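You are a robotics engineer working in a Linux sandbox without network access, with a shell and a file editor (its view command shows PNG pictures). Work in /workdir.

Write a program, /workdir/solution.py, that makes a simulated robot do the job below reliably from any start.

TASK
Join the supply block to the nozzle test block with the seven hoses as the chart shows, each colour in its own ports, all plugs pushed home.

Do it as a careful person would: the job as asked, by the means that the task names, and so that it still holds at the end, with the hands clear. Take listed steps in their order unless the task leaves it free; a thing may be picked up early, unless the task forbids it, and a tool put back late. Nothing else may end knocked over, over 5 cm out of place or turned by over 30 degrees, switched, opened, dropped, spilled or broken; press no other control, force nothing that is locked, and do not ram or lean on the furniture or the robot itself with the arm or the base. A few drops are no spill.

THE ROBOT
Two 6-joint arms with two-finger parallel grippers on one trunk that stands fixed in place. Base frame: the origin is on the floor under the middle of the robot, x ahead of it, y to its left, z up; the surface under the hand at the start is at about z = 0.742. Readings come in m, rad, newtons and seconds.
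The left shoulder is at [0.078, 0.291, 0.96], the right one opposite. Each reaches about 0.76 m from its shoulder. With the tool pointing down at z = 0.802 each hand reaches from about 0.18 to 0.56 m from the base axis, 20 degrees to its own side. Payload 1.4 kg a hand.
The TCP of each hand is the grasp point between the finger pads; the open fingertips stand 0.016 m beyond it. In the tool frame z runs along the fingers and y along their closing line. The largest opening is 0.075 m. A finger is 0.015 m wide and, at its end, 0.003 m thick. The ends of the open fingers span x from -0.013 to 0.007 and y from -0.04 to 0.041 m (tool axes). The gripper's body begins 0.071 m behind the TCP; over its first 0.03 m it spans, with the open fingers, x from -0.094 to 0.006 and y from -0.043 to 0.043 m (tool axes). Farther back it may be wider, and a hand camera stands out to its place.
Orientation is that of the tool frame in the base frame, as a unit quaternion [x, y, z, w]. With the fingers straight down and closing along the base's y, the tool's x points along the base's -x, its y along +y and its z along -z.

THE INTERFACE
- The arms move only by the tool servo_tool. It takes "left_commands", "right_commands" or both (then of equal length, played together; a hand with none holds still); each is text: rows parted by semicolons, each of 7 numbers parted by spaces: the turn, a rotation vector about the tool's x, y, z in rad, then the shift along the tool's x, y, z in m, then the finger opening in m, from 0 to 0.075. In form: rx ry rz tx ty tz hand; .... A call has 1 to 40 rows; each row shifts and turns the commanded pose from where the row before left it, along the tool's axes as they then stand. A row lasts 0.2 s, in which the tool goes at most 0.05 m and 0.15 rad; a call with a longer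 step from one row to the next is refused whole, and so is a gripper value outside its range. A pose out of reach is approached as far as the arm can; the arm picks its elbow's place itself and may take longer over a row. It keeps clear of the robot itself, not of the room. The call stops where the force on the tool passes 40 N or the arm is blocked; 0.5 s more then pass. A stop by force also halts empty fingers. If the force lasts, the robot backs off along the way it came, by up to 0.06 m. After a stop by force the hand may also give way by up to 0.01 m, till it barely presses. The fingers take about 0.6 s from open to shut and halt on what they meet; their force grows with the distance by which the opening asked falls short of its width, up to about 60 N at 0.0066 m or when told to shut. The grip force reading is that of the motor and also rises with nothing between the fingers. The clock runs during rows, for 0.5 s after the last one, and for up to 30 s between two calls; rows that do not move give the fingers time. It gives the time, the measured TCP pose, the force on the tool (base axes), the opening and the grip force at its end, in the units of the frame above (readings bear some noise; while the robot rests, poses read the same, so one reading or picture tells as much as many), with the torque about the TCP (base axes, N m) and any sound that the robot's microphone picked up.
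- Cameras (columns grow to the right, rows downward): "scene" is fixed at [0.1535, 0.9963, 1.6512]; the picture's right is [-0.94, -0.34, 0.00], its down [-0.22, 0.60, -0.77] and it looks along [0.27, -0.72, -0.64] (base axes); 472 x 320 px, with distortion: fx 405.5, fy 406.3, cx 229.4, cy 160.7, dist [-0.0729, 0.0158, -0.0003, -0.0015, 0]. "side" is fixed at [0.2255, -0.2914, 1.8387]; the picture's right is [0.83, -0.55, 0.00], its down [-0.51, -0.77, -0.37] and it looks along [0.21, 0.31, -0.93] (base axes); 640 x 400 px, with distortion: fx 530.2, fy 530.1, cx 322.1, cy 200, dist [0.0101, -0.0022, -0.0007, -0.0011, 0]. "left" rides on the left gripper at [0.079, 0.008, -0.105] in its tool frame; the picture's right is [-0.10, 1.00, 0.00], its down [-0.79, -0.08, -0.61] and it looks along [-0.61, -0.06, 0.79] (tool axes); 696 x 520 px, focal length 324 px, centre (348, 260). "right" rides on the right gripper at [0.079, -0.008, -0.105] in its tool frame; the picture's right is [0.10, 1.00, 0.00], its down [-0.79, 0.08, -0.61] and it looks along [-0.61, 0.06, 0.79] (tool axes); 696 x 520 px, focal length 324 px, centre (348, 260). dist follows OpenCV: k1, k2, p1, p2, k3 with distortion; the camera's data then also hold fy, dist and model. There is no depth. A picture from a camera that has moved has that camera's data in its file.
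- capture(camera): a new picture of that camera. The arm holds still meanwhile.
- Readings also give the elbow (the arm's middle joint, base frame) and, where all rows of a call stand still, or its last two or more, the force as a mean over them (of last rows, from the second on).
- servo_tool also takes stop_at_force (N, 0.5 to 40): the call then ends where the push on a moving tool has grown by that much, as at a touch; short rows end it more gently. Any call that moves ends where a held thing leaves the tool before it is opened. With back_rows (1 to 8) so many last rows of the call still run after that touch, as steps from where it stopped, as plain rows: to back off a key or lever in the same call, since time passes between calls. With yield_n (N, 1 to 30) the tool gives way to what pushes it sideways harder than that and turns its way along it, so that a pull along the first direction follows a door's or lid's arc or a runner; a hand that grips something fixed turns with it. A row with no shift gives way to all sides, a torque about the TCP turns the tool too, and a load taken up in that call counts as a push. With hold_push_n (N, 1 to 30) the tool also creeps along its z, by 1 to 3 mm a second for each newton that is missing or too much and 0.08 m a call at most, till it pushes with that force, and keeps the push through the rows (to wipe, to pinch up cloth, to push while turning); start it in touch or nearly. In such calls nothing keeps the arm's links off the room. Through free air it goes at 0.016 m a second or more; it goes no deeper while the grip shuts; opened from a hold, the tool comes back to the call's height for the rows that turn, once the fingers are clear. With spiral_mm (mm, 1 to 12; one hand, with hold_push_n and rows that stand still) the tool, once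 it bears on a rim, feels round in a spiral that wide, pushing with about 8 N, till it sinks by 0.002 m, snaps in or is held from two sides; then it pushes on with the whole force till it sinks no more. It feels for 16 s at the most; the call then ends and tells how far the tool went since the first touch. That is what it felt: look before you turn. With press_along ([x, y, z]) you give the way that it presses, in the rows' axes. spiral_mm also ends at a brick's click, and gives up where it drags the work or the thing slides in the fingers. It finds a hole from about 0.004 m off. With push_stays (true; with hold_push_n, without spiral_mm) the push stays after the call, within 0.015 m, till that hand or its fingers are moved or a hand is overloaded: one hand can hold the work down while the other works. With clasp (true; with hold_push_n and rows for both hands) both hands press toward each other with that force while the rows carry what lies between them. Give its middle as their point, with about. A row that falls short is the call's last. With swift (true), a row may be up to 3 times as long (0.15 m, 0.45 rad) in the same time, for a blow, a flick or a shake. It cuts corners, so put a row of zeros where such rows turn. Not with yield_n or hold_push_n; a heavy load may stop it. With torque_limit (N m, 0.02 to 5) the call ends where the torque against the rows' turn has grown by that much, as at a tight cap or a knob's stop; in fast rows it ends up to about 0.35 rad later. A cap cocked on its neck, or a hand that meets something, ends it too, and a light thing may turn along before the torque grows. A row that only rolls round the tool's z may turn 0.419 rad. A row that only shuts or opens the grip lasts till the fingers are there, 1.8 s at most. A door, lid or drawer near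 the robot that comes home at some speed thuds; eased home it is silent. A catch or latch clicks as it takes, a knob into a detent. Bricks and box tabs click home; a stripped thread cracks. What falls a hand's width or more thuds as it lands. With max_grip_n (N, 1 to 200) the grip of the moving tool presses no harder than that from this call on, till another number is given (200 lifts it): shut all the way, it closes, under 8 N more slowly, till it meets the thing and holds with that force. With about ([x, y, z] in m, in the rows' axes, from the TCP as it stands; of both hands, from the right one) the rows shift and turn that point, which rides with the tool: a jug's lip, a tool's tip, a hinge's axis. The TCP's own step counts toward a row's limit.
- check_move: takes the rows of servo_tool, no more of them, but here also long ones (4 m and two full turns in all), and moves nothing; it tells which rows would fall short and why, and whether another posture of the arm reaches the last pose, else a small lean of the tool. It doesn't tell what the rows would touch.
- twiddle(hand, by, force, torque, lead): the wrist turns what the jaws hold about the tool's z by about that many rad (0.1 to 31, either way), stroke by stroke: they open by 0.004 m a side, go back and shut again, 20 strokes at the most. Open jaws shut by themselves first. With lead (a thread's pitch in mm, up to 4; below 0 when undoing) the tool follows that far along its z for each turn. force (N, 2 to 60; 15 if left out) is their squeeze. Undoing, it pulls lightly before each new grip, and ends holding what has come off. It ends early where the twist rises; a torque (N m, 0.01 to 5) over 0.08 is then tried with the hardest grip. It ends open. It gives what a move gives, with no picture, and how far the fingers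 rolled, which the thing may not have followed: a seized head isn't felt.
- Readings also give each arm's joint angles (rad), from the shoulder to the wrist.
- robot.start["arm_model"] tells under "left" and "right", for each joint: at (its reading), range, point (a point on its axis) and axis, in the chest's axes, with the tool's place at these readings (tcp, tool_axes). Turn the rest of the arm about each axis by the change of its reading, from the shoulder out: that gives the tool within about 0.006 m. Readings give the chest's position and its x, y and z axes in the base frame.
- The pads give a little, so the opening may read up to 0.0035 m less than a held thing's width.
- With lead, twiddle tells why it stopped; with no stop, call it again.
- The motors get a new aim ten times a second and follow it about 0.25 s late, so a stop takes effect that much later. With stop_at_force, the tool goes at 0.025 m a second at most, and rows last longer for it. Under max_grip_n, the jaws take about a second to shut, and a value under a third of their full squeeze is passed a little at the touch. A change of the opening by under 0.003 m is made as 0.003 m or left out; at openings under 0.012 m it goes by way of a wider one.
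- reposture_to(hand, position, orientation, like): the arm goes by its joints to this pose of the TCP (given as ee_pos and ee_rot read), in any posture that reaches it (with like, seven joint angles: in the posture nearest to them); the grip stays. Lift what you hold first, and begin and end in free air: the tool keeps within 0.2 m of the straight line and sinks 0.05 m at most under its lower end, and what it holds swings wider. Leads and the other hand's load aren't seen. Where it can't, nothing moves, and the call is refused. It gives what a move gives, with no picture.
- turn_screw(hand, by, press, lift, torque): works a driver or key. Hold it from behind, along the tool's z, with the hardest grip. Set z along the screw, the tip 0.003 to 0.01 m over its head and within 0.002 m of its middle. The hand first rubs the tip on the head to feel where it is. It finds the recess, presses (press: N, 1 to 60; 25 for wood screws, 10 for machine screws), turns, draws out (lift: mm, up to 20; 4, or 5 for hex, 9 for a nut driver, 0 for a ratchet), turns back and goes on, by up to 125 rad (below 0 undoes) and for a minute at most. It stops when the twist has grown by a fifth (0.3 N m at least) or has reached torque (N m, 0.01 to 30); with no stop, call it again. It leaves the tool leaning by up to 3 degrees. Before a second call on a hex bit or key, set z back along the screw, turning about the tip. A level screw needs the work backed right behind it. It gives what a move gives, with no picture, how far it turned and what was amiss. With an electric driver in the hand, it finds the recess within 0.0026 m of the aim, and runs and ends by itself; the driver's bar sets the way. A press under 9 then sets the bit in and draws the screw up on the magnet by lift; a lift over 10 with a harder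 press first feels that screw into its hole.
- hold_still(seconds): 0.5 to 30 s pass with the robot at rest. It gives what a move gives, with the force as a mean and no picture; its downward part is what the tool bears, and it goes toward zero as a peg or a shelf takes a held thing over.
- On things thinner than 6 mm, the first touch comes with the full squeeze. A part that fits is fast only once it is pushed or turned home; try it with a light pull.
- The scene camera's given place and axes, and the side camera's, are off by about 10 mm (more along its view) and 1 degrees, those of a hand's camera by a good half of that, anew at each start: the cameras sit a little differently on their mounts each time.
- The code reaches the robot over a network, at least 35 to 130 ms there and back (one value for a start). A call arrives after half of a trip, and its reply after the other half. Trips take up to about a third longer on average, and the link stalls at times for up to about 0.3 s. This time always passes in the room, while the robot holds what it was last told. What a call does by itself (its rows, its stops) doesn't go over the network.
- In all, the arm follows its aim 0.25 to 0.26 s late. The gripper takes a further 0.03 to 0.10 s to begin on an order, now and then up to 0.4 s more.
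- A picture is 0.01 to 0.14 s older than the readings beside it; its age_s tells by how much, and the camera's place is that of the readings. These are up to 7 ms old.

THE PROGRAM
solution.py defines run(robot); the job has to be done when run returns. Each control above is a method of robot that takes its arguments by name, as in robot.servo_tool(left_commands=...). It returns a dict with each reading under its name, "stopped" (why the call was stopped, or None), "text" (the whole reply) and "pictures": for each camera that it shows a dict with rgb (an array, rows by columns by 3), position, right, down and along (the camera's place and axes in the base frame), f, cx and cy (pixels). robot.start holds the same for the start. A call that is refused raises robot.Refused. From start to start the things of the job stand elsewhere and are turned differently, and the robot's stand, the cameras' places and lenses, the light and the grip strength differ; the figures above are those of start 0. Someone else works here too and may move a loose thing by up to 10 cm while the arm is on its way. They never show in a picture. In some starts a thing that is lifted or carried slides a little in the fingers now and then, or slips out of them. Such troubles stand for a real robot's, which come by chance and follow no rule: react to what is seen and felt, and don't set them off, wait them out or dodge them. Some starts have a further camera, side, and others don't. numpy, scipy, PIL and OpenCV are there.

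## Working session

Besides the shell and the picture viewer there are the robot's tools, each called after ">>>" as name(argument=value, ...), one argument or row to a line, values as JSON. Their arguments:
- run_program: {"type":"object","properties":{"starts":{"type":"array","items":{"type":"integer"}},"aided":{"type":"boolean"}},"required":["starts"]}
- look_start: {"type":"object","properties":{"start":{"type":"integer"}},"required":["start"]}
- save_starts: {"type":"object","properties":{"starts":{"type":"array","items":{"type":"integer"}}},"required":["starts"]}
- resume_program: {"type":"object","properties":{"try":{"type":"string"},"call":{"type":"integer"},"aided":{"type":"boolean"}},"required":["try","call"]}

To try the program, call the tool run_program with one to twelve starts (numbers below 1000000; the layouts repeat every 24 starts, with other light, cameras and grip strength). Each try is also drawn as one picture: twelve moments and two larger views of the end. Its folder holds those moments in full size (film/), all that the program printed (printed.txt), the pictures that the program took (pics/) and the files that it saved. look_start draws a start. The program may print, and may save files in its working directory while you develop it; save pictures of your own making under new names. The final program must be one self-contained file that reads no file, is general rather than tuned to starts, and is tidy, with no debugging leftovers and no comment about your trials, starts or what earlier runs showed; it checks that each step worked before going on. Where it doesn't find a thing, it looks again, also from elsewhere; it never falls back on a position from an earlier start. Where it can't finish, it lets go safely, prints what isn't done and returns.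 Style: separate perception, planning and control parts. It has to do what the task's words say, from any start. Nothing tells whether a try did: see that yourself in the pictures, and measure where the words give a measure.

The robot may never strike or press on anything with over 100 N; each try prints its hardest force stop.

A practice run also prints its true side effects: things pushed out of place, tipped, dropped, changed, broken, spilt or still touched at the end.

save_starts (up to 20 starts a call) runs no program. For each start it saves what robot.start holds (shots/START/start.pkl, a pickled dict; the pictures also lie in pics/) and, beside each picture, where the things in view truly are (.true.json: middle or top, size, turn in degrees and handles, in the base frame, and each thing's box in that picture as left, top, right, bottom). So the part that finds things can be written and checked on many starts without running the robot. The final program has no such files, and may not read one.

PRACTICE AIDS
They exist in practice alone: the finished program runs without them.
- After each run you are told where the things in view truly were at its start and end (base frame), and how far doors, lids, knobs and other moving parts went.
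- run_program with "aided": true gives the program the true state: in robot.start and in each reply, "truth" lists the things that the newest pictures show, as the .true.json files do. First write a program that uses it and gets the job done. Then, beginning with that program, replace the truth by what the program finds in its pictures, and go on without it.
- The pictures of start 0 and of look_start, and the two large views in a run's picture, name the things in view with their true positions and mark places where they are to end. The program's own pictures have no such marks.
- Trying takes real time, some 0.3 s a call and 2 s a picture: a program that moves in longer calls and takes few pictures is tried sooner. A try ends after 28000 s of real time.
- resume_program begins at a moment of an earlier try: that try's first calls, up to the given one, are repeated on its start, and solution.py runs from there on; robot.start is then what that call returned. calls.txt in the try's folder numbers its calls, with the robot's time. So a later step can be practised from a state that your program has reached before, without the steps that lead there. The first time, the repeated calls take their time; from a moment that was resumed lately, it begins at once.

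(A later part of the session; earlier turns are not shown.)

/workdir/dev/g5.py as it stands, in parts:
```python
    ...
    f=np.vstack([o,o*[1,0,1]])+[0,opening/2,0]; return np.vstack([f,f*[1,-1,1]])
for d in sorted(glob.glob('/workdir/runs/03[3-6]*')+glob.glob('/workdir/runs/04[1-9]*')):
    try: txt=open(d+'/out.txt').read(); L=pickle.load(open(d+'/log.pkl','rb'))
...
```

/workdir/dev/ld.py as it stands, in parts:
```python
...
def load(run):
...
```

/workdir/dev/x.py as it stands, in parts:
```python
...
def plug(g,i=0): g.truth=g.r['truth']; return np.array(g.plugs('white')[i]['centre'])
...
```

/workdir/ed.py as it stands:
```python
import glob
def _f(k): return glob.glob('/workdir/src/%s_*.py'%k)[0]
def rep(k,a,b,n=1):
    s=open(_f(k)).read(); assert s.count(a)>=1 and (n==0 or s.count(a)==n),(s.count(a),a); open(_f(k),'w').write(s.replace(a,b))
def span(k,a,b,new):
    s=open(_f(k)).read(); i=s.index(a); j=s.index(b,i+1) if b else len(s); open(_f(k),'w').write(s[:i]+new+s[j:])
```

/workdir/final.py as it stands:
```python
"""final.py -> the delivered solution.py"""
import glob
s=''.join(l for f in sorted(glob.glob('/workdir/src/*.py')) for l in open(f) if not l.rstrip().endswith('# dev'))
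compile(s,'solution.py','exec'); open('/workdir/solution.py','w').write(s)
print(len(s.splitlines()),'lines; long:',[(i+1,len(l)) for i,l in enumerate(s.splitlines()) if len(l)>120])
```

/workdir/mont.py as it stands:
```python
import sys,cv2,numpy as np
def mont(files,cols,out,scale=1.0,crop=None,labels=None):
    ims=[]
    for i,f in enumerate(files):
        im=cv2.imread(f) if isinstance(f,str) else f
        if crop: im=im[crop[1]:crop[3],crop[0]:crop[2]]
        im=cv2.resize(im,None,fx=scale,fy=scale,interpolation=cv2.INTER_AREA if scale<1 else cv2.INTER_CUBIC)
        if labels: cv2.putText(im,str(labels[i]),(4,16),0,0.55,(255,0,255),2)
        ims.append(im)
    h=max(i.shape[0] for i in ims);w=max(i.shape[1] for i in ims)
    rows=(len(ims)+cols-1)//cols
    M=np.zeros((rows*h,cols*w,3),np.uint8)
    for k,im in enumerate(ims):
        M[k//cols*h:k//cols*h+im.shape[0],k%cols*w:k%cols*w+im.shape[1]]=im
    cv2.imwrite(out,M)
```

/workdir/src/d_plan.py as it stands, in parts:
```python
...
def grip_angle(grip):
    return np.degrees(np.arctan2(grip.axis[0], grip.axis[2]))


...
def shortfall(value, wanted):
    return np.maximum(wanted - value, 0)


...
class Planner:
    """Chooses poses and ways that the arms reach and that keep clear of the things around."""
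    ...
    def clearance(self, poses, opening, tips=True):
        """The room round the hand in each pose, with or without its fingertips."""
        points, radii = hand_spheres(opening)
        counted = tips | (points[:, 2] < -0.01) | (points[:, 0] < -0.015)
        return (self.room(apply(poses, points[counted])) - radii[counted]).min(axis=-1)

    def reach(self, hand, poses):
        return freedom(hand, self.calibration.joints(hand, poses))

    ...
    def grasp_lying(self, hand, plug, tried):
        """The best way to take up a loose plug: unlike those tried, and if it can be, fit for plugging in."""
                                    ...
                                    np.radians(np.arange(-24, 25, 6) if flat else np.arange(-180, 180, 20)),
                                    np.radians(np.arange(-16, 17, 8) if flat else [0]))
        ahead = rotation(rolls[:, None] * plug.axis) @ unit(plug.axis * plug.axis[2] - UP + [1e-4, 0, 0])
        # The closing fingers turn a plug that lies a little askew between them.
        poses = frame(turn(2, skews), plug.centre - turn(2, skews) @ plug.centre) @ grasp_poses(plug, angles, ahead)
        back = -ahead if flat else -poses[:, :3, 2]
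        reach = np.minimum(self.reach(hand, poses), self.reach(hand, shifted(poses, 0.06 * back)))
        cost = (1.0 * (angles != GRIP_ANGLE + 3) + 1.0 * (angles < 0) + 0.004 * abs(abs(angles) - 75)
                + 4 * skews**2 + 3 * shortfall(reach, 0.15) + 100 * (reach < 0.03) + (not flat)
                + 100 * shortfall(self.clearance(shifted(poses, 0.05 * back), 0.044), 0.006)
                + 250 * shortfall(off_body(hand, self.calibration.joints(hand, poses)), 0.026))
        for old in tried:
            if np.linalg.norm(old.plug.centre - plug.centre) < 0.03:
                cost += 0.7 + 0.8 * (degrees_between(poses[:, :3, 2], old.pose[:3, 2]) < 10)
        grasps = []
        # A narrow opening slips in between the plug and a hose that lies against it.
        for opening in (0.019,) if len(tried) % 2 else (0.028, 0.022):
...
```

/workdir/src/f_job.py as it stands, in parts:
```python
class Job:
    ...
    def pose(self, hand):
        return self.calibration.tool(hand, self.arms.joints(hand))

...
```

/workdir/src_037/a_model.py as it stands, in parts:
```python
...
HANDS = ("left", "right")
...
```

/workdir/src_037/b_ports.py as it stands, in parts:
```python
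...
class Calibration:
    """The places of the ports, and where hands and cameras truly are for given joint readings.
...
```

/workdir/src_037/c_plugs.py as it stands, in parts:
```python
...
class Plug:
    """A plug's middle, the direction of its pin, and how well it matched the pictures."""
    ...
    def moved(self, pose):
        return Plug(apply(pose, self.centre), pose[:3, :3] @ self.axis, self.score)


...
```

>>> run_program(
  starts=[146,147,148,152,161,163,170,171,172,176],
  aided=true,
)

```text
start 146: the program ran to its end; ended at 128 s after 77 calls; force stops 0; side effects: hs blue b is still touched; picture: runs/042_start146/film.png
truly, at the start (base frame, m): white hose middle [0.428, 0.101, 0.747]; white hose plug middle [0.281, 0.121, 0.747], turned -102.0 degrees; white hose plug middle [0.576, 0.101, 0.747], turned -86.0 degrees; yellow hose middle [0.347, 0.101, 0.751]; yellow hose plug middle [0.199, 0.103, 0.747], turned 89.0 degrees; yellow hose plug middle [0.496, 0.115, 0.748], turned 112.0 degrees; orange hose middle [0.349, 0.057, 0.744]; orange hose plug middle [0.202, 0.074, 0.747], turned 84.0 degrees; orange hose plug middle [0.496, 0.041, 0.747], turned 84.0 degrees; black hose middle [0.361, -0.007, 0.744]; black hose plug middle [0.213, -0.018, 0.747], turned 94.0 degrees; black hose plug middle [0.508, 0.005, 0.747], turned 94.0 degrees; blue hose middle [0.349, -0.176, 0.744]; blue hose plug middle [0.201, -0.196, 0.747], turned 101.0 degrees; blue hose plug middle [0.497, -0.163, 0.747], turned 95.0 degrees; red hose middle [0.375, -0.341, 0.744]
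truly, at the end (base frame, m): white hose middle [0.428, 0.101, 0.747]; white hose plug middle [0.281, 0.121, 0.747], turned -102.0 degrees; white hose plug middle [0.576, 0.101, 0.747], turned -86.0 degrees; yellow hose middle [0.347, 0.101, 0.751]; yellow hose plug middle [0.199, 0.103, 0.747], turned 89.0 degrees; yellow hose plug middle [0.496, 0.115, 0.748], turned 112.0 degrees; orange hose middle [0.349, 0.057, 0.744]; orange hose plug middle [0.202, 0.074, 0.747], turned 84.0 degrees; orange hose plug middle [0.496, 0.041, 0.747], turned 84.0 degrees; black hose middle [0.361, -0.007, 0.744]; black hose plug middle [0.213, -0.018, 0.747], turned 94.0 degrees; black hose plug middle [0.508, 0.005, 0.747], turned 94.0 degrees; blue hose middle [0.341, -0.199, 0.974]; blue hose plug middle [0.332, -0.203, 0.828], turned 109.0 degrees; blue hose plug middle [0.41, -0.177, 1.086], turned 110.0 degrees; red hose middle [0.375, -0.341, 0.744]

start 147: the program ran to its end; ended at 125 s after 71 calls; force stops 0; side effects: hs black a is still touched; picture: runs/042_start147/film.png
truly, at the start (base frame, m): white hose middle [0.452, 0.277, 0.744]; white hose plug middle [0.304, 0.272, 0.747], turned 92.0 degrees; white hose plug middle [0.6, 0.283, 0.747], turned 92.0 degrees; yellow hose middle [0.562, 0.245, 0.744]; yellow hose plug middle [0.414, 0.234, 0.747], turned 94.0 degrees; yellow hose plug middle [0.71, 0.255, 0.747], turned 94.0 degrees; orange hose middle [0.52, 0.175, 0.744]; orange hose plug middle [0.372, 0.179, 0.747], turned 89.0 degrees; orange hose plug middle [0.668, 0.172, 0.747], turned 89.0 degrees; black hose middle [0.475, 0.136, 0.744]; black hose plug middle [0.326, 0.133, 0.747], turned 90.0 degrees; black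 hose plug middle [0.623, 0.132, 0.747], turned 90.0 degrees; blue hose middle [0.442, -0.148, 0.744]; blue hose plug middle [0.295, -0.136, 0.747], turned 86.0 degrees; blue hose plug middle [0.591, -0.15, 0.747], turned 87.0 degrees; red hose middle [0.481, -0.197, 0.744]
truly, at the end (base frame, m): white hose middle [0.452, 0.277, 0.744]; white hose plug middle [0.304, 0.272, 0.747], turned 92.0 degrees; white hose plug middle [0.6, 0.283, 0.747], turned 92.0 degrees; yellow hose middle [0.562, 0.245, 0.744]; yellow hose plug middle [0.414, 0.234, 0.747], turned 94.0 degrees; yellow hose plug middle [0.71, 0.255, 0.747], turned 94.0 degrees; orange hose middle [0.52, 0.175, 0.744]; orange hose plug middle [0.372, 0.179, 0.747], turned 89.0 degrees; orange hose plug middle [0.668, 0.172, 0.747], turned 89.0 degrees; black hose middle [0.504, 0.099, 1.011]; black hose plug middle [0.414, 0.134, 1.088], turned 70.0 degrees; black hose plug middle [0.534, 0.09, 0.871], turned 44.0 degrees; blue hose middle [0.442, -0.148, 0.744]; blue hose plug middle [0.295, -0.136, 0.747], turned 86.0 degrees; blue hose plug middle [0.591, -0.15, 0.747], turned 87.0 degrees; red hose middle [0.481, -0.197, 0.744]

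start 148: the program ran to its end; ended at 131 s after 74 calls; force stops 0; side effects: hs blue a is still touched; picture: runs/042_start148/film.png
truly, at the start (base frame, m): white hose middle [0.531, 0.272, 0.744]; white hose plug middle [0.383, 0.279, 0.747], turned 87.0 degrees; white hose plug middle [0.679, 0.266, 0.747], turned 87.0 degrees; yellow hose middle [0.411, 0.18, 0.748]; yellow hose plug middle [0.287, 0.097, 0.747], turned -58.0 degrees; yellow hose plug middle [0.528, 0.271, 0.752], turned -51.0 degrees; orange hose middle [0.496, 0.2, 0.744]; orange hose plug middle [0.348, 0.202, 0.747], turned 88.0 degrees; orange hose plug middle [0.644, 0.205, 0.747], turned 93.0 degrees; black hose middle [0.478, 0.161, 0.745]; black hose plug middle [0.33, 0.159, 0.748], turned 90.0 degrees; black hose plug middle [0.627, 0.166, 0.747], turned 93.0 degrees; blue hose middle [0.535, -0.15, 0.744]; blue hose plug middle [0.388, -0.141, 0.747], turned 84.0 degrees; blue hose plug middle [0.684, -0.147, 0.747], turned 93.0 degrees; red hose middle [0.457, -0.184, 0.744]
truly, at the end (base frame, m): white hose middle [0.531, 0.272, 0.744]; white hose plug middle [0.383, 0.279, 0.747], turned 87.0 degrees; white hose plug middle [0.679, 0.266, 0.747], turned 87.0 degrees; yellow hose middle [0.411, 0.18, 0.748]; yellow hose plug middle [0.287, 0.097, 0.747], turned -58.0 degrees; yellow hose plug middle [0.528, 0.271, 0.752], turned -51.0 degrees; orange hose middle [0.496, 0.2, 0.744]; orange hose plug middle [0.348, 0.202, 0.747], turned 88.0 degrees; orange hose plug middle [0.644, 0.205, 0.747], turned 93.0 degrees; black hose middle [0.478, 0.161, 0.745]; black hose plug middle [0.33, 0.159, 0.748], turned 90.0 degrees; black hose plug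 middle [0.627, 0.166, 0.747], turned 93.0 degrees; blue hose middle [0.557, -0.114, 1.008]; blue hose plug middle [0.466, -0.146, 1.086], turned 107.0 degrees; blue hose plug middle [0.591, -0.101, 0.868], turned 122.0 degrees; red hose middle [0.457, -0.184, 0.744]

start 152: the program ran to its end; ended at 129 s after 72 calls; force stops 0; side effects: hs blue a is still touched; picture: runs/042_start152/film.png
truly, at the start (base frame, m): white hose middle [0.545, 0.275, 0.746]; white hose plug middle [0.402, 0.313, 0.748], turned 76.0 degrees; white hose plug middle [0.689, 0.239, 0.747], turned 77.0 degrees; yellow hose middle [0.455, 0.294, 0.744]; yellow hose plug middle [0.307, 0.298, 0.747], turned 88.0 degrees; yellow hose plug middle [0.604, 0.29, 0.747], turned 88.0 degrees; orange hose middle [0.467, 0.255, 0.744]; orange hose plug middle [0.319, 0.265, 0.747], turned 86.0 degrees; orange hose plug middle [0.615, 0.244, 0.747], turned 86.0 degrees; black hose middle [0.445, 0.21, 0.744]; black hose plug middle [0.297, 0.22, 0.747], turned 86.0 degrees; black hose plug middle [0.593, 0.201, 0.747], turned 86.0 degrees; blue hose middle [0.466, -0.096, 0.744]; blue hose plug middle [0.319, -0.088, 0.747], turned 90.0 degrees; blue hose plug middle [0.615, -0.094, 0.747], turned 89.0 degrees; red hose middle [0.514, -0.192, 0.747]
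truly, at the end (base frame, m): white hose middle [0.545, 0.275, 0.746]; white hose plug middle [0.402, 0.313, 0.748], turned 76.0 degrees; white hose plug middle [0.689, 0.239, 0.747], turned 77.0 degrees; yellow hose middle [0.455, 0.294, 0.744]; yellow hose plug middle [0.307, 0.298, 0.747], turned 88.0 degrees; yellow hose plug middle [0.604, 0.29, 0.747], turned 88.0 degrees; orange hose middle [0.467, 0.255, 0.744]; orange hose plug middle [0.319, 0.265, 0.747], turned 86.0 degrees; orange hose plug middle [0.615, 0.244, 0.747], turned 86.0 degrees; black hose middle [0.445, 0.21, 0.744]; black hose plug middle [0.297, 0.22, 0.747], turned 86.0 degrees; black hose plug middle [0.593, 0.201, 0.747], turned 86.0 degrees; blue hose middle [0.368, -0.043, 0.959]; blue hose plug middle [0.399, -0.089, 1.093], turned -141.0 degrees; blue hose plug middle [0.354, -0.026, 0.811], turned -147.0 degrees; red hose middle [0.514, -0.192, 0.747]

start 161: the program ran to its end; ended at 127 s after 74 calls; force stops 0; side effects: hs black b is still touched; picture: runs/042_start161/film.png
truly, at the start (base frame, m): white hose middle [0.412, 0.185, 0.744]; white hose plug middle [0.264, 0.185, 0.747], turned 90.0 degrees; white hose plug middle [0.56, 0.185, 0.747], turned 90.0 degrees; yellow hose middle [0.471, 0.147, 0.744]; yellow hose plug middle [0.323, 0.148, 0.747], turned 90.0 degrees; yellow hose plug middle [0.62, 0.145, 0.747], turned 90.0 degrees; orange hose middle [0.425, 0.091, 0.744]; orange hose plug middle [0.277, 0.089, 0.747], turned 91.0 degrees; orange hose plug middle [0.573, 0.093, 0.747], turned 91.0 degrees; black hose middle [0.393, 0.036, 0.744]; black hose plug middle [0.244, 0.023, 0.747], turned 92.0 degrees; black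 hose plug middle [0.54, 0.034, 0.747], turned 92.0 degrees; blue hose middle [0.43, -0.279, 0.744]; blue hose plug middle [0.282, -0.278, 0.747], turned 90.0 degrees; blue hose plug middle [0.578, -0.279, 0.747], turned 90.0 degrees; red hose middle [0.415, -0.311, 0.744]
truly, at the end (base frame, m): white hose middle [0.412, 0.185, 0.744]; white hose plug middle [0.264, 0.185, 0.747], turned 90.0 degrees; white hose plug middle [0.56, 0.185, 0.747], turned 90.0 degrees; yellow hose middle [0.471, 0.147, 0.744]; yellow hose plug middle [0.323, 0.148, 0.747], turned 90.0 degrees; yellow hose plug middle [0.62, 0.145, 0.747], turned 90.0 degrees; orange hose middle [0.425, 0.092, 0.744]; orange hose plug middle [0.277, 0.09, 0.747], turned 91.0 degrees; orange hose plug middle [0.573, 0.093, 0.747], turned 91.0 degrees; black hose middle [0.422, 0.089, 0.975]; black hose plug middle [0.414, 0.098, 0.829], turned 66.0 degrees; black hose plug middle [0.466, 0.029, 1.086], turned 55.0 degrees; blue hose middle [0.43, -0.279, 0.744]; blue hose plug middle [0.282, -0.278, 0.747], turned 90.0 degrees; blue hose plug middle [0.578, -0.279, 0.747], turned 90.0 degrees; red hose middle [0.415, -0.311, 0.744]

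start 163: the program ran to its end; ended at 122 s after 72 calls; force stops 0; side effects: hs black a is still touched; picture: runs/042_start163/film.png
truly, at the start (base frame, m): white hose middle [0.47, 0.266, 0.744]; white hose plug middle [0.322, 0.267, 0.747], turned 90.0 degrees; white hose plug middle [0.618, 0.266, 0.747], turned 90.0 degrees; yellow hose middle [0.408, 0.23, 0.744]; yellow hose plug middle [0.26, 0.229, 0.747], turned 90.0 degrees; yellow hose plug middle [0.556, 0.23, 0.747], turned 90.0 degrees; orange hose middle [0.495, 0.184, 0.744]; orange hose plug middle [0.347, 0.181, 0.747], turned 91.0 degrees; orange hose plug middle [0.643, 0.188, 0.747], turned 91.0 degrees; black hose middle [0.41, 0.135, 0.744]; black hose plug middle [0.26, 0.128, 0.747], turned 90.0 degrees; black hose plug middle [0.557, 0.128, 0.747], turned 90.0 degrees; blue hose middle [0.461, -0.156, 0.744]; blue hose plug middle [0.313, -0.175, 0.747], turned 97.0 degrees; blue hose plug middle [0.608, -0.136, 0.747], turned 98.0 degrees; red hose middle [0.437, -0.209, 0.744]
truly, at the end (base frame, m): white hose middle [0.47, 0.266, 0.744]; white hose plug middle [0.322, 0.267, 0.747], turned 90.0 degrees; white hose plug middle [0.618, 0.266, 0.747], turned 90.0 degrees; yellow hose middle [0.408, 0.23, 0.744]; yellow hose plug middle [0.26, 0.229, 0.747], turned 90.0 degrees; yellow hose plug middle [0.556, 0.23, 0.747], turned 90.0 degrees; orange hose middle [0.495, 0.184, 0.744]; orange hose plug middle [0.347, 0.181, 0.747], turned 91.0 degrees; orange hose plug middle [0.643, 0.188, 0.747], turned 91.0 degrees; black hose middle [0.305, 0.048, 0.978]; black hose plug middle [0.341, 0.129, 1.094], turned -30.0 degrees; black hose plug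 middle [0.284, -0.009, 0.843], turned -24.0 degrees; blue hose middle [0.461, -0.156, 0.744]; blue hose plug middle [0.313, -0.175, 0.747], turned 97.0 degrees; blue hose plug middle [0.608, -0.136, 0.747], turned 98.0 degrees; red hose middle [0.437, -0.209, 0.744]

start 170: the program ran to its end; ended at 230 s after 124 calls; force stops 0; side effects: hs blue b is still touched; picture: runs/042_start170/film.png
truly, at the start (base frame, m): white hose middle [0.428, 0.101, 0.747]; white hose plug middle [0.281, 0.121, 0.747], turned -102.0 degrees; white hose plug middle [0.576, 0.101, 0.747], turned -86.0 degrees; yellow hose middle [0.347, 0.101, 0.751]; yellow hose plug middle [0.199, 0.103, 0.747], turned 89.0 degrees; yellow hose plug middle [0.496, 0.115, 0.748], turned 112.0 degrees; orange hose middle [0.349, 0.057, 0.744]; orange hose plug middle [0.202, 0.074, 0.747], turned 84.0 degrees; orange hose plug middle [0.496, 0.041, 0.747], turned 84.0 degrees; black hose middle [0.361, -0.007, 0.744]; black hose plug middle [0.213, -0.018, 0.747], turned 94.0 degrees; black hose plug middle [0.508, 0.005, 0.747], turned 94.0 degrees; blue hose middle [0.349, -0.176, 0.744]; blue hose plug middle [0.201, -0.196, 0.747], turned 101.0 degrees; blue hose plug middle [0.497, -0.163, 0.747], turned 95.0 degrees; red hose middle [0.375, -0.341, 0.744]
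truly, at the end (base frame, m): white hose middle [0.428, 0.101, 0.747]; white hose plug middle [0.281, 0.121, 0.747], turned -102.0 degrees; white hose plug middle [0.576, 0.101, 0.747], turned -86.0 degrees; yellow hose middle [0.347, 0.101, 0.751]; yellow hose plug middle [0.199, 0.103, 0.747], turned 89.0 degrees; yellow hose plug middle [0.496, 0.115, 0.748], turned 112.0 degrees; orange hose middle [0.349, 0.057, 0.744]; orange hose plug middle [0.202, 0.074, 0.747], turned 84.0 degrees; orange hose plug middle [0.496, 0.041, 0.747], turned 84.0 degrees; black hose middle [0.361, -0.007, 0.744]; black hose plug middle [0.213, -0.018, 0.747], turned 94.0 degrees; black hose plug middle [0.508, 0.005, 0.747], turned 94.0 degrees; blue hose middle [0.346, -0.201, 0.961]; blue hose plug middle [0.332, -0.211, 0.814], turned 128.0 degrees; blue hose plug middle [0.41, -0.181, 1.083], turned 119.0 degrees; red hose middle [0.375, -0.341, 0.744]

start 171: the program ran to its end; ended at 118 s after 71 calls; force stops 0; side effects: hs black a is still touched; picture: runs/042_start171/film.png
truly, at the start (base frame, m): white hose middle [0.452, 0.277, 0.744]; white hose plug middle [0.304, 0.272, 0.747], turned 92.0 degrees; white hose plug middle [0.6, 0.283, 0.747], turned 92.0 degrees; yellow hose middle [0.562, 0.245, 0.744]; yellow hose plug middle [0.414, 0.234, 0.747], turned 94.0 degrees; yellow hose plug middle [0.71, 0.255, 0.747], turned 94.0 degrees; orange hose middle [0.52, 0.175, 0.744]; orange hose plug middle [0.372, 0.179, 0.747], turned 89.0 degrees; orange hose plug middle [0.668, 0.172, 0.747], turned 89.0 degrees; black hose middle [0.475, 0.136, 0.744]; black hose plug middle [0.326, 0.133, 0.747], turned 90.0 degrees; black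 hose plug middle [0.623, 0.132, 0.747], turned 90.0 degrees; blue hose middle [0.442, -0.148, 0.744]; blue hose plug middle [0.295, -0.136, 0.747], turned 86.0 degrees; blue hose plug middle [0.591, -0.15, 0.747], turned 87.0 degrees; red hose middle [0.481, -0.197, 0.744]
truly, at the end (base frame, m): white hose middle [0.452, 0.277, 0.744]; white hose plug middle [0.304, 0.272, 0.747], turned 92.0 degrees; white hose plug middle [0.6, 0.283, 0.747], turned 92.0 degrees; yellow hose middle [0.562, 0.245, 0.744]; yellow hose plug middle [0.414, 0.234, 0.747], turned 94.0 degrees; yellow hose plug middle [0.71, 0.255, 0.747], turned 94.0 degrees; orange hose middle [0.52, 0.175, 0.744]; orange hose plug middle [0.372, 0.179, 0.747], turned 89.0 degrees; orange hose plug middle [0.668, 0.172, 0.747], turned 89.0 degrees; black hose middle [0.484, 0.102, 1.003]; black hose plug middle [0.404, 0.137, 1.084], turned 70.0 degrees; black hose plug middle [0.495, 0.095, 0.861], turned 39.0 degrees; blue hose middle [0.442, -0.148, 0.744]; blue hose plug middle [0.295, -0.136, 0.747], turned 86.0 degrees; blue hose plug middle [0.591, -0.15, 0.747], turned 87.0 degrees; red hose middle [0.481, -0.197, 0.744]

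start 172: the program ran to its end; ended at 127 s after 74 calls; force stops 0; side effects: hs blue a is still touched; picture: runs/042_start172/film.png
truly, at the start (base frame, m): white hose middle [0.531, 0.272, 0.744]; white hose plug middle [0.383, 0.279, 0.747], turned 87.0 degrees; white hose plug middle [0.679, 0.266, 0.747], turned 87.0 degrees; yellow hose middle [0.411, 0.18, 0.748]; yellow hose plug middle [0.287, 0.097, 0.747], turned -58.0 degrees; yellow hose plug middle [0.528, 0.271, 0.752], turned -51.0 degrees; orange hose middle [0.496, 0.2, 0.744]; orange hose plug middle [0.348, 0.202, 0.747], turned 88.0 degrees; orange hose plug middle [0.644, 0.205, 0.747], turned 93.0 degrees; black hose middle [0.478, 0.161, 0.745]; black hose plug middle [0.33, 0.159, 0.748], turned 90.0 degrees; black hose plug middle [0.627, 0.166, 0.747], turned 93.0 degrees; blue hose middle [0.535, -0.15, 0.744]; blue hose plug middle [0.388, -0.141, 0.747], turned 84.0 degrees; blue hose plug middle [0.684, -0.147, 0.747], turned 93.0 degrees; red hose middle [0.457, -0.184, 0.744]
truly, at the end (base frame, m): white hose middle [0.531, 0.272, 0.744]; white hose plug middle [0.383, 0.279, 0.747], turned 87.0 degrees; white hose plug middle [0.679, 0.266, 0.747], turned 87.0 degrees; yellow hose middle [0.411, 0.18, 0.748]; yellow hose plug middle [0.287, 0.097, 0.747], turned -58.0 degrees; yellow hose plug middle [0.528, 0.271, 0.752], turned -51.0 degrees; orange hose middle [0.496, 0.2, 0.744]; orange hose plug middle [0.348, 0.202, 0.747], turned 88.0 degrees; orange hose plug middle [0.644, 0.205, 0.747], turned 93.0 degrees; black hose middle [0.478, 0.161, 0.745]; black hose plug middle [0.33, 0.159, 0.748], turned 90.0 degrees; black hose plug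 middle [0.627, 0.166, 0.747], turned 93.0 degrees; blue hose middle [0.542, -0.11, 1.003]; blue hose plug middle [0.459, -0.148, 1.085], turned 112.0 degrees; blue hose plug middle [0.568, -0.094, 0.86], turned 130.0 degrees; red hose middle [0.457, -0.184, 0.744]

start 176: the program ran to its end; ended at 127 s after 72 calls; force stops 0; side effects: hs blue a is still touched; picture: runs/042_start176/film.png
truly, at the start (base frame, m): white hose middle [0.545, 0.275, 0.746]; white hose plug middle [0.401, 0.313, 0.748], turned 76.0 degrees; white hose plug middle [0.689, 0.239, 0.747], turned 77.0 degrees; yellow hose middle [0.455, 0.295, 0.744]; yellow hose plug middle [0.307, 0.299, 0.747], turned 88.0 degrees; yellow hose plug middle [0.604, 0.291, 0.747], turned 88.0 degrees; orange hose middle [0.467, 0.255, 0.744]; orange hose plug middle [0.319, 0.265, 0.747], turned 86.0 degrees; orange hose plug middle [0.615, 0.245, 0.747], turned 86.0 degrees; black hose middle [0.445, 0.21, 0.744]; black hose plug middle [0.297, 0.22, 0.747], turned 86.0 degrees; black hose plug middle [0.593, 0.201, 0.747], turned 86.0 degrees; blue hose middle [0.466, -0.095, 0.744]; blue hose plug middle [0.319, -0.088, 0.747], turned 90.0 degrees; blue hose plug middle [0.615, -0.094, 0.747], turned 89.0 degrees; red hose middle [0.514, -0.192, 0.747]
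truly, at the end (base frame, m): white hose middle [0.545, 0.275, 0.746]; white hose plug middle [0.401, 0.313, 0.748], turned 76.0 degrees; white hose plug middle [0.689, 0.239, 0.747], turned 77.0 degrees; yellow hose middle [0.455, 0.295, 0.744]; yellow hose plug middle [0.307, 0.299, 0.747], turned 88.0 degrees; yellow hose plug middle [0.604, 0.291, 0.747], turned 88.0 degrees; orange hose middle [0.467, 0.255, 0.744]; orange hose plug middle [0.319, 0.265, 0.747], turned 86.0 degrees; orange hose plug middle [0.615, 0.245, 0.747], turned 86.0 degrees; black hose middle [0.445, 0.21, 0.744]; black hose plug middle [0.297, 0.22, 0.747], turned 86.0 degrees; black hose plug middle [0.593, 0.201, 0.747], turned 86.0 degrees; blue hose middle [0.37, -0.049, 0.957]; blue hose plug middle [0.4, -0.087, 1.093], turned -142.0 degrees; blue hose plug middle [0.358, -0.046, 0.809], turned -147.0 degrees; red hose middle [0.514, -0.192, 0.747]
```

```bash
cd /workdir && for d in runs/042_*; do echo "== $d"; grep -E "\] pick|\] held|SETB|!!" $d/out.txt | cut -c1-100 | head -10; done
```

```text
== runs/042_start146
[73 t122] pick right angle -75 open 0.028 cost 2.00 [1.8 2.6 8.8] roll -0.00
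[75 t123] held blue 0.54 w 0.0129 angle -75 [ 1.7  0.1 10.2] T[ 497 -165  747] tilt 91 d[ 2.1 -0.8 -
== runs/042_start147
[67 t119] pick left angle 105 open 0.022 cost 2.43 [ 1.8 -2.4 13. ] roll -0.31
[69 t120] held black 0.50 w 0.0122 angle 105 [ 2.1 -0.4 14.1] T[326 135 747] tilt 92 d[ 6.6 -6.6 -1.
== runs/042_start148
[70 t125] pick right angle 106 open 0.022 cost 3.81 [ 7.2  3.4 14.2] roll 0.41
[72 t126] held blue 0.42 w 0.0122 angle 106 [ 7.6  0.1 11.6] T[ 386 -141  747] tilt 90 d[-9.6  4.1  
== runs/042_start152
[68 t120] pick left angle -90 open 0.028 cost 2.18 [ 2.7 -0.7  9.1] roll 0.00
[70 t121] held blue 0.50 w 0.0131 angle -90 [ 3.  -0.1  8.8] T[319 -90 747] tilt 90 d[-8.4 -1.3  0. 
== runs/042_start161
[70 t120] pick left angle -69 open 0.028 cost 3.31 [ 6.5  3.9 13.2] roll -0.31
[72 t122] held black 0.39 w 0.0129 angle -69 [ 7.7  0.4 18.1] T[540  30 747] tilt 89 d[ 6.  -3.1 -4.
== runs/042_start163
[68 t113] pick right angle -75 open 0.028 cost 2.08 [ 1.5  0.9 10.9] roll 0.00
[70 t114] held black 0.47 w 0.0127 angle -75 [ 2.4  0.1 10.7] T[261 130 747] tilt 90 d[ 3.2 -3.7 -1.
== runs/042_start170
[73 t125] pick left angle 73 open 0.028 cost 2.71 [ 0.  -4.2 13.4] roll 0.41
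[75 t126] held blue 0.10 w 0.0000 angle 73 [-0.1  0.4 13.7] T[ 500 -179  747] tilt 90 d[ 4.7  4.6 11
[75 t126] SETBACK the fingers did not close on the plug
[95 t170] pick right angle 72 open 0.019 cost 4.30 [-0.7  0.3 22.8] roll -0.21
[97 t172] held blue 0.16 w 0.0000 angle 72 [ 1.7  3.4 23.4] T[ 203 -197  747] tilt 90 d[-4.8 -1.1  0
[97 t172] SETBACK the fingers did not close on the plug
[120 t224] pick right angle -71 open 0.028 cost 3.38 [ 4.8  1.2 11.7] roll -0.21
[122 t225] held blue 0.56 w 0.0123 angle -71 [ 5.3  0.2 10.9] T[ 499 -177  747] tilt 89 d[ 1.3 -2.9 
== runs/042_start171
[67 t112] pick left angle 106 open 0.022 cost 2.60 [ 8.9 -1.7 17.4] roll -0.41
[69 t113] held black 0.51 w 0.0120 angle 106 [ 9.3 -0.4 14.6] T[326 133 747] tilt 91 d[ 6.3 -7.3  0.
== runs/042_start172
[70 t121] pick right angle 110 open 0.022 cost 5.18 [10.9  3.7 14.4] roll 0.41
[72 t122] held blue 0.39 w 0.0122 angle 110 [12.9 -0.9 11.8] T[ 388 -142  747] tilt 91 d[-9.9  4.8  
== runs/042_start176
[68 t118] pick left angle -90 open 0.028 cost 2.19 [1.5 0.8 9.2] roll 0.00
[70 t119] held blue 0.47 w 0.0130 angle -90 [ 1.3 -0.1 10. ] T[318 -90 747] tilt 90 d[-9.7 -1.8 -1.2
```

```bash
cd /workdir && grep -E "lying|best|close" runs/042_start170/out.txt | cut -c1-110 | head -8; grep -hE "\] pick.*roll -?0.41" runs/03[45]*/out.txt runs/041*/out.txt | cut -d']' -f2- | sort -k4n | cut -c1-90; cd dev; export OMP_NUM_THREADS=1; sed "s#glob.glob('/workdir/runs/03\[3-6\]\*')+glob.glob('/workdir/runs/04\[1-9\]\*')#glob.glob('/workdir/runs/042*')#" g5.py > g5b.py; python3 g5b.py | cut -c1-140; python3 - <<'E'
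from ld import *
note=lambda*a:0
d='/workdir/runs/042_start170'
L=pickle.load(open(d+'/log.pkl','rb')); cal=Calibration.__new__(Calibration); cal.__dict__.update([e for e in L if e['kind']=='snap'][0]['state']['cal']); pl=Planner(cal,{})
for ev in pickle.load(open(d+'/ev.pkl','rb')):
    if ev['kind'] in('lying','close') and 66<ev['n']<72:
        for h in HANDS:
            g=pl.grasp_lying(h,Plug(**ev['plug']),[]); q=g.plug.moved(np.linalg.inv(g.pose))
            print(ev['n'],ev['plug']['centre'].round(3),ev['plug']['axis'].round(2),h,'%.2f a%.0f r%.0f s%.0f o%.3f reach %.2f'%(g.cost,grip_angle(q),np.degrees(np.arcsin(g.pose[2,1])),np.degrees(np.arcsin(q.axis[1])),g.opening,pl.reach(h,g.pose)))
E
```

```text
[63 t94] lying blue 0.74 [ 0.201 -0.197  0.746] T[ 201 -196  747] tilt 90 d[ 0.2 -1.1 -1.3]
[63 t94] lying blue 0.53 [0.586 0.212 0.747] T[ 497 -163  747] tilt 90 d[ 89.1 375.4   0.2]
[63 t94] best cost 5.68 right
[66 t103] best cost 5.68 right
[69 t107] lying blue 0.62 [ 0.5   -0.165  0.746] T[ 497 -163  747] tilt 90 d[ 2.9 -1.7 -1.2]
[69 t107] lying blue 0.51 [ 0.753 -0.078  0.745] T[ 497 -163  747] tilt 90 d[255.8  84.7  -1.9]
[69 t107] best cost 2.21 left
[71 t119] close blue 0.73 T[ 497 -163  747] tilt 90 d[ 3.  -1.8  0.2]
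 pick left angle -75 open 0.028 cost 2.91 [ 4.1 -0.9 17.2] roll -0.41
 pick left angle 68 open 0.022 cost 2.33 [-1.  -0.5 18. ] roll -0.41
 pick left angle 73 open 0.028 cost 2.08 [ 1.2 -2.5 13. ] roll 0.41
 pick left angle 73 open 0.028 cost 2.09 [ 1.1 -2.3 12.1] roll 0.41
 pick left angle 92 open 0.019 cost 3.02 [ 1.5 -1.1 15.1] roll -0.41
 pick left angle 92 open 0.019 cost 3.16 [ 5.4 -0.9 16.4] roll -0.41
 pick left angle 92 open 0.022 cost 3.38 [ 6.6 -2.9 16.5] roll -0.41
 pick right angle 92 open 0.019 cost 3.02 [ 1.7  0.9 13.6] roll 0.41
 pick right angle 93 open 0.022 cost 3.14 [ 5.4  3.2 15.5] roll 0.41
 pick right angle 93 open 0.022 cost 3.20 [ 6.9  2.  14.8] roll 0.41
 pick right angle 93 open 0.022 cost 3.41 [ 4.7  3.2 14.2] roll 0.41
 pick right angle 93 open 0.022 cost 3.63 [ 7.2  3.1 15.4] roll 0.41
 pick right angle 95 open 0.019 cost 3.45 [ 4.4  2.1 16.7] roll 0.41
 pick left angle 105 open 0.022 cost 2.26 [ 3.5 -0.9 19.7] roll -0.41
 pick left angle 105 open 0.022 cost 2.60 [ 4.7 -2.4 17.3] roll -0.41
 pick left angle 105 open 0.022 cost 3.90 [ 7.7 -4.2 17.1] roll -0.41
042_146 73 r a -75 r -0.00 up -1.7 ok  plan coarse  6.5 dense  5.0 sweep  5.0 actual  2.0 [  6 -30 -22] [127 -40 774]
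042_147 67 l a 105 r -0.31 up  2.5 ok  plan coarse  4.9 dense -1.5 sweep -1.5 actual  1.4 [ -1 -16   8] [-130  127  757]
042_148 70 r a 106 r 0.41 up  3.7 ok  plan coarse  5.4 dense -5.9 sweep -5.9 actual -0.5 [ 5 14 16] [ -69 -126  751]
042_152 68 l a -90 r 0.00 up -1.4 ok  plan coarse  8.9 dense  8.9 sweep  8.9 actual  9.2 [  6 -14 -19] [-139 -119  775]
042_161 70 l a -69 r -0.31 up  2.7 ok  plan coarse  2.8 dense -0.2 sweep -0.2 actual  1.1 [  6 -14 -10] [131 127 773]
042_170 73 l a 73 r 0.41 up  2.9 MISS plan coarse  3.8 dense  3.7 sweep  3.7 actual  7.0 [-36  22 -14] [105 -35 777]
042_170 95 r a 72 r -0.21 up 12.3 MISS plan coarse  1.1 dense -1.4 sweep -1.4 actual  1.9 [-13 -19 -10] [-131  -41  775]
042_170 120 r a -71 r -0.21 up  1.2 ok  plan coarse  5.7 dense  5.7 sweep  5.7 actual  8.5 [  6 -27 -16] [138 -47 777]
042_171 67 l a 106 r -0.41 up  6.9 ok  plan coarse  4.5 dense -2.2 sweep -2.2 actual  1.1 [  5 -14  16] [-128  127  753]
042_172 70 r a 110 r 0.41 up  3.9 ok  plan coarse  3.8 dense -8.1 sweep -8.1 actual -0.8 [ 6 21 -5] [ -71 -125  773]
69 [ 0.5   -0.165  0.746] [ 0.99  0.1  -0.08] left 2.21 a78 r18 s8 o0.028 reach 0.06
69 [ 0.5   -0.165  0.746] [ 0.99  0.1  -0.08] right 2.23 a-75 r-0 s8 o0.028 reach 0.90
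69 [ 0.753 -0.078  0.745] [-0.12  0.99 -0.  ] left 243.95 a105 r24 s0 o0.022 reach -1.00
69 [ 0.753 -0.078  0.745] [-0.12  0.99 -0.  ] right 243.95 a105 r24 s0 o0.022 reach -1.00
71 [ 0.5   -0.165  0.747] [ 1.    0.05 -0.08] left 2.71 a73 r24 s15 o0.028 reach 0.16
71 [ 0.5   -0.165  0.747] [ 1.    0.05 -0.08] right 2.08 a-75 r-6 s0 o0.028 reach 0.85
```

```bash
cd /workdir && export OMP_NUM_THREADS=1 && python3 - <<'E'
from ed import *
rep('d','''+ 4 * skews**2 + 3 * shortfall(reach, 0.15)''','''+ 4 * skews**2 + 6 * shortfall(reach, 0.15)''')
rep('d','''(points[:, 0] < -0.015)''','''(points[:, 0] < -0.022)''')
E
cd dev && timeout 280 python3 g6.py c a | cut -c1-140 | head -50
```

```text
/034_72 L0 red r a  92 r 24 s  0 o22 c3.1 e 0.3 t-5.6 -> r a  92 r 24 s  0 o22 c3.5 e 0.3 t-5.6
/034_74 L2 bla l a  59 r-18 s  8 o22 c2.8 e-0.8 t-1.5 -> l a  60 r-12 s 16 o22 c3.0 e 1.9 t-1.8
/034_75 L3 bla l a 103 r-12 s -8 o28 c1.9 e-5.8 t-5.8 -> l a 105 r-18 s  0 o22 c2.2 e 0.6 t-1.5
/034_76 L4 bla l a  92 r-24 s -0 o22 c3.4 e-0.4 t-6.0 -> l a  92 r-24 s -0 o22 c3.7 e-0.4 t-6.0
/034_76 L4 blu r a  92 r 24 s  0 o22 c3.6 e-0.7 t-6.6 -> r a  92 r 24 s  0 o22 c3.9 e-0.7 t-6.6
/034_79 L7 blu r a  59 r 12 s -8 o28 c1.0 e 5.1 t 1.6 -> r a  59 r  6 s-16 o22 c1.2 e10.4 t 4.0
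/034_80 L8 blu l a 105 r 12 s  0 o28 c1.6 e-5.8 t-5.8 -> l a -90 r  0 s -8 o28 c2.2 e28.3 t 9.7
/035_85 L13 bla l a 105 r-24 s -0 o22 c3.9 e-0.3 t-7.1 -> l a 105 r-24 s -0 o22 c4.2 e-0.3 t-7.1
/035_98 L2 blu r a 105 r-16 s  0 o22 c7.8 e-5.6 t-5.6 -> r a 105 r-16 s  0 o22 c7.9 e-5.6 t-5.6
041_147 L3 bla l a 103 r-12 s -8 o28 c1.8 e-4.9 t-4.9 -> l a 105 r-18 s -0 o22 c2.2 e 1.5 t-0.8
041_148 L4 blu r a  92 r 24 s  0 o22 c3.2 e 0.7 t-5.7 -> r a  92 r 24 s  0 o22 c3.5 e 0.7 t-5.7
041_152 L8 blu l a 105 r 12 s -0 o28 c1.5 e-5.2 t-5.2 -> l a -90 r -0 s -8 o28 c2.2 e29.3 t10.7
041_161 L17 bla l a -70 r-18 s-15 o28 c2.9 e15.3 t-0.6 -> l a -70 r-18 s-15 o28 c3.2 e15.3 t-0.6
041_172 L4 blu r a  92 r 24 s -0 o22 c3.4 e-0.9 t-6.2 -> r a  92 r 24 s -0 o22 c3.7 e-0.9 t-6.2
041_176 L8 blu l a 105 r 12 s -0 o28 c1.6 e-5.7 t-5.7 -> l a -90 r  0 s -8 o28 c2.2 e27.8 t 9.3
041_185 L17 bla l a -75 r-24 s  0 o28 c2.9 e13.3 t-3.0 -> l a -73 r-18 s -8 o28 c3.3 e14.7 t-2.2
27
```

```bash
cd /workdir && python3 final.py && grep -nE "# dev|note\(|seen\(|snapshot\(|keep\(|truth|open\(|pickle" solution.py | head; md5sum solution.py
```

```text
1734 lines; long: []
573:    def seen(points):
577:        uv = seen(points)
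580:    uv = seen(OUTLINE)
581:    du, dv = np.moveaxis(seen(OUTLINE + OUTLINE_TANGENTS) - uv, -1, 0)
0292ddc1bd6a4950e4ac5fbcedb4244d  solution.py
```

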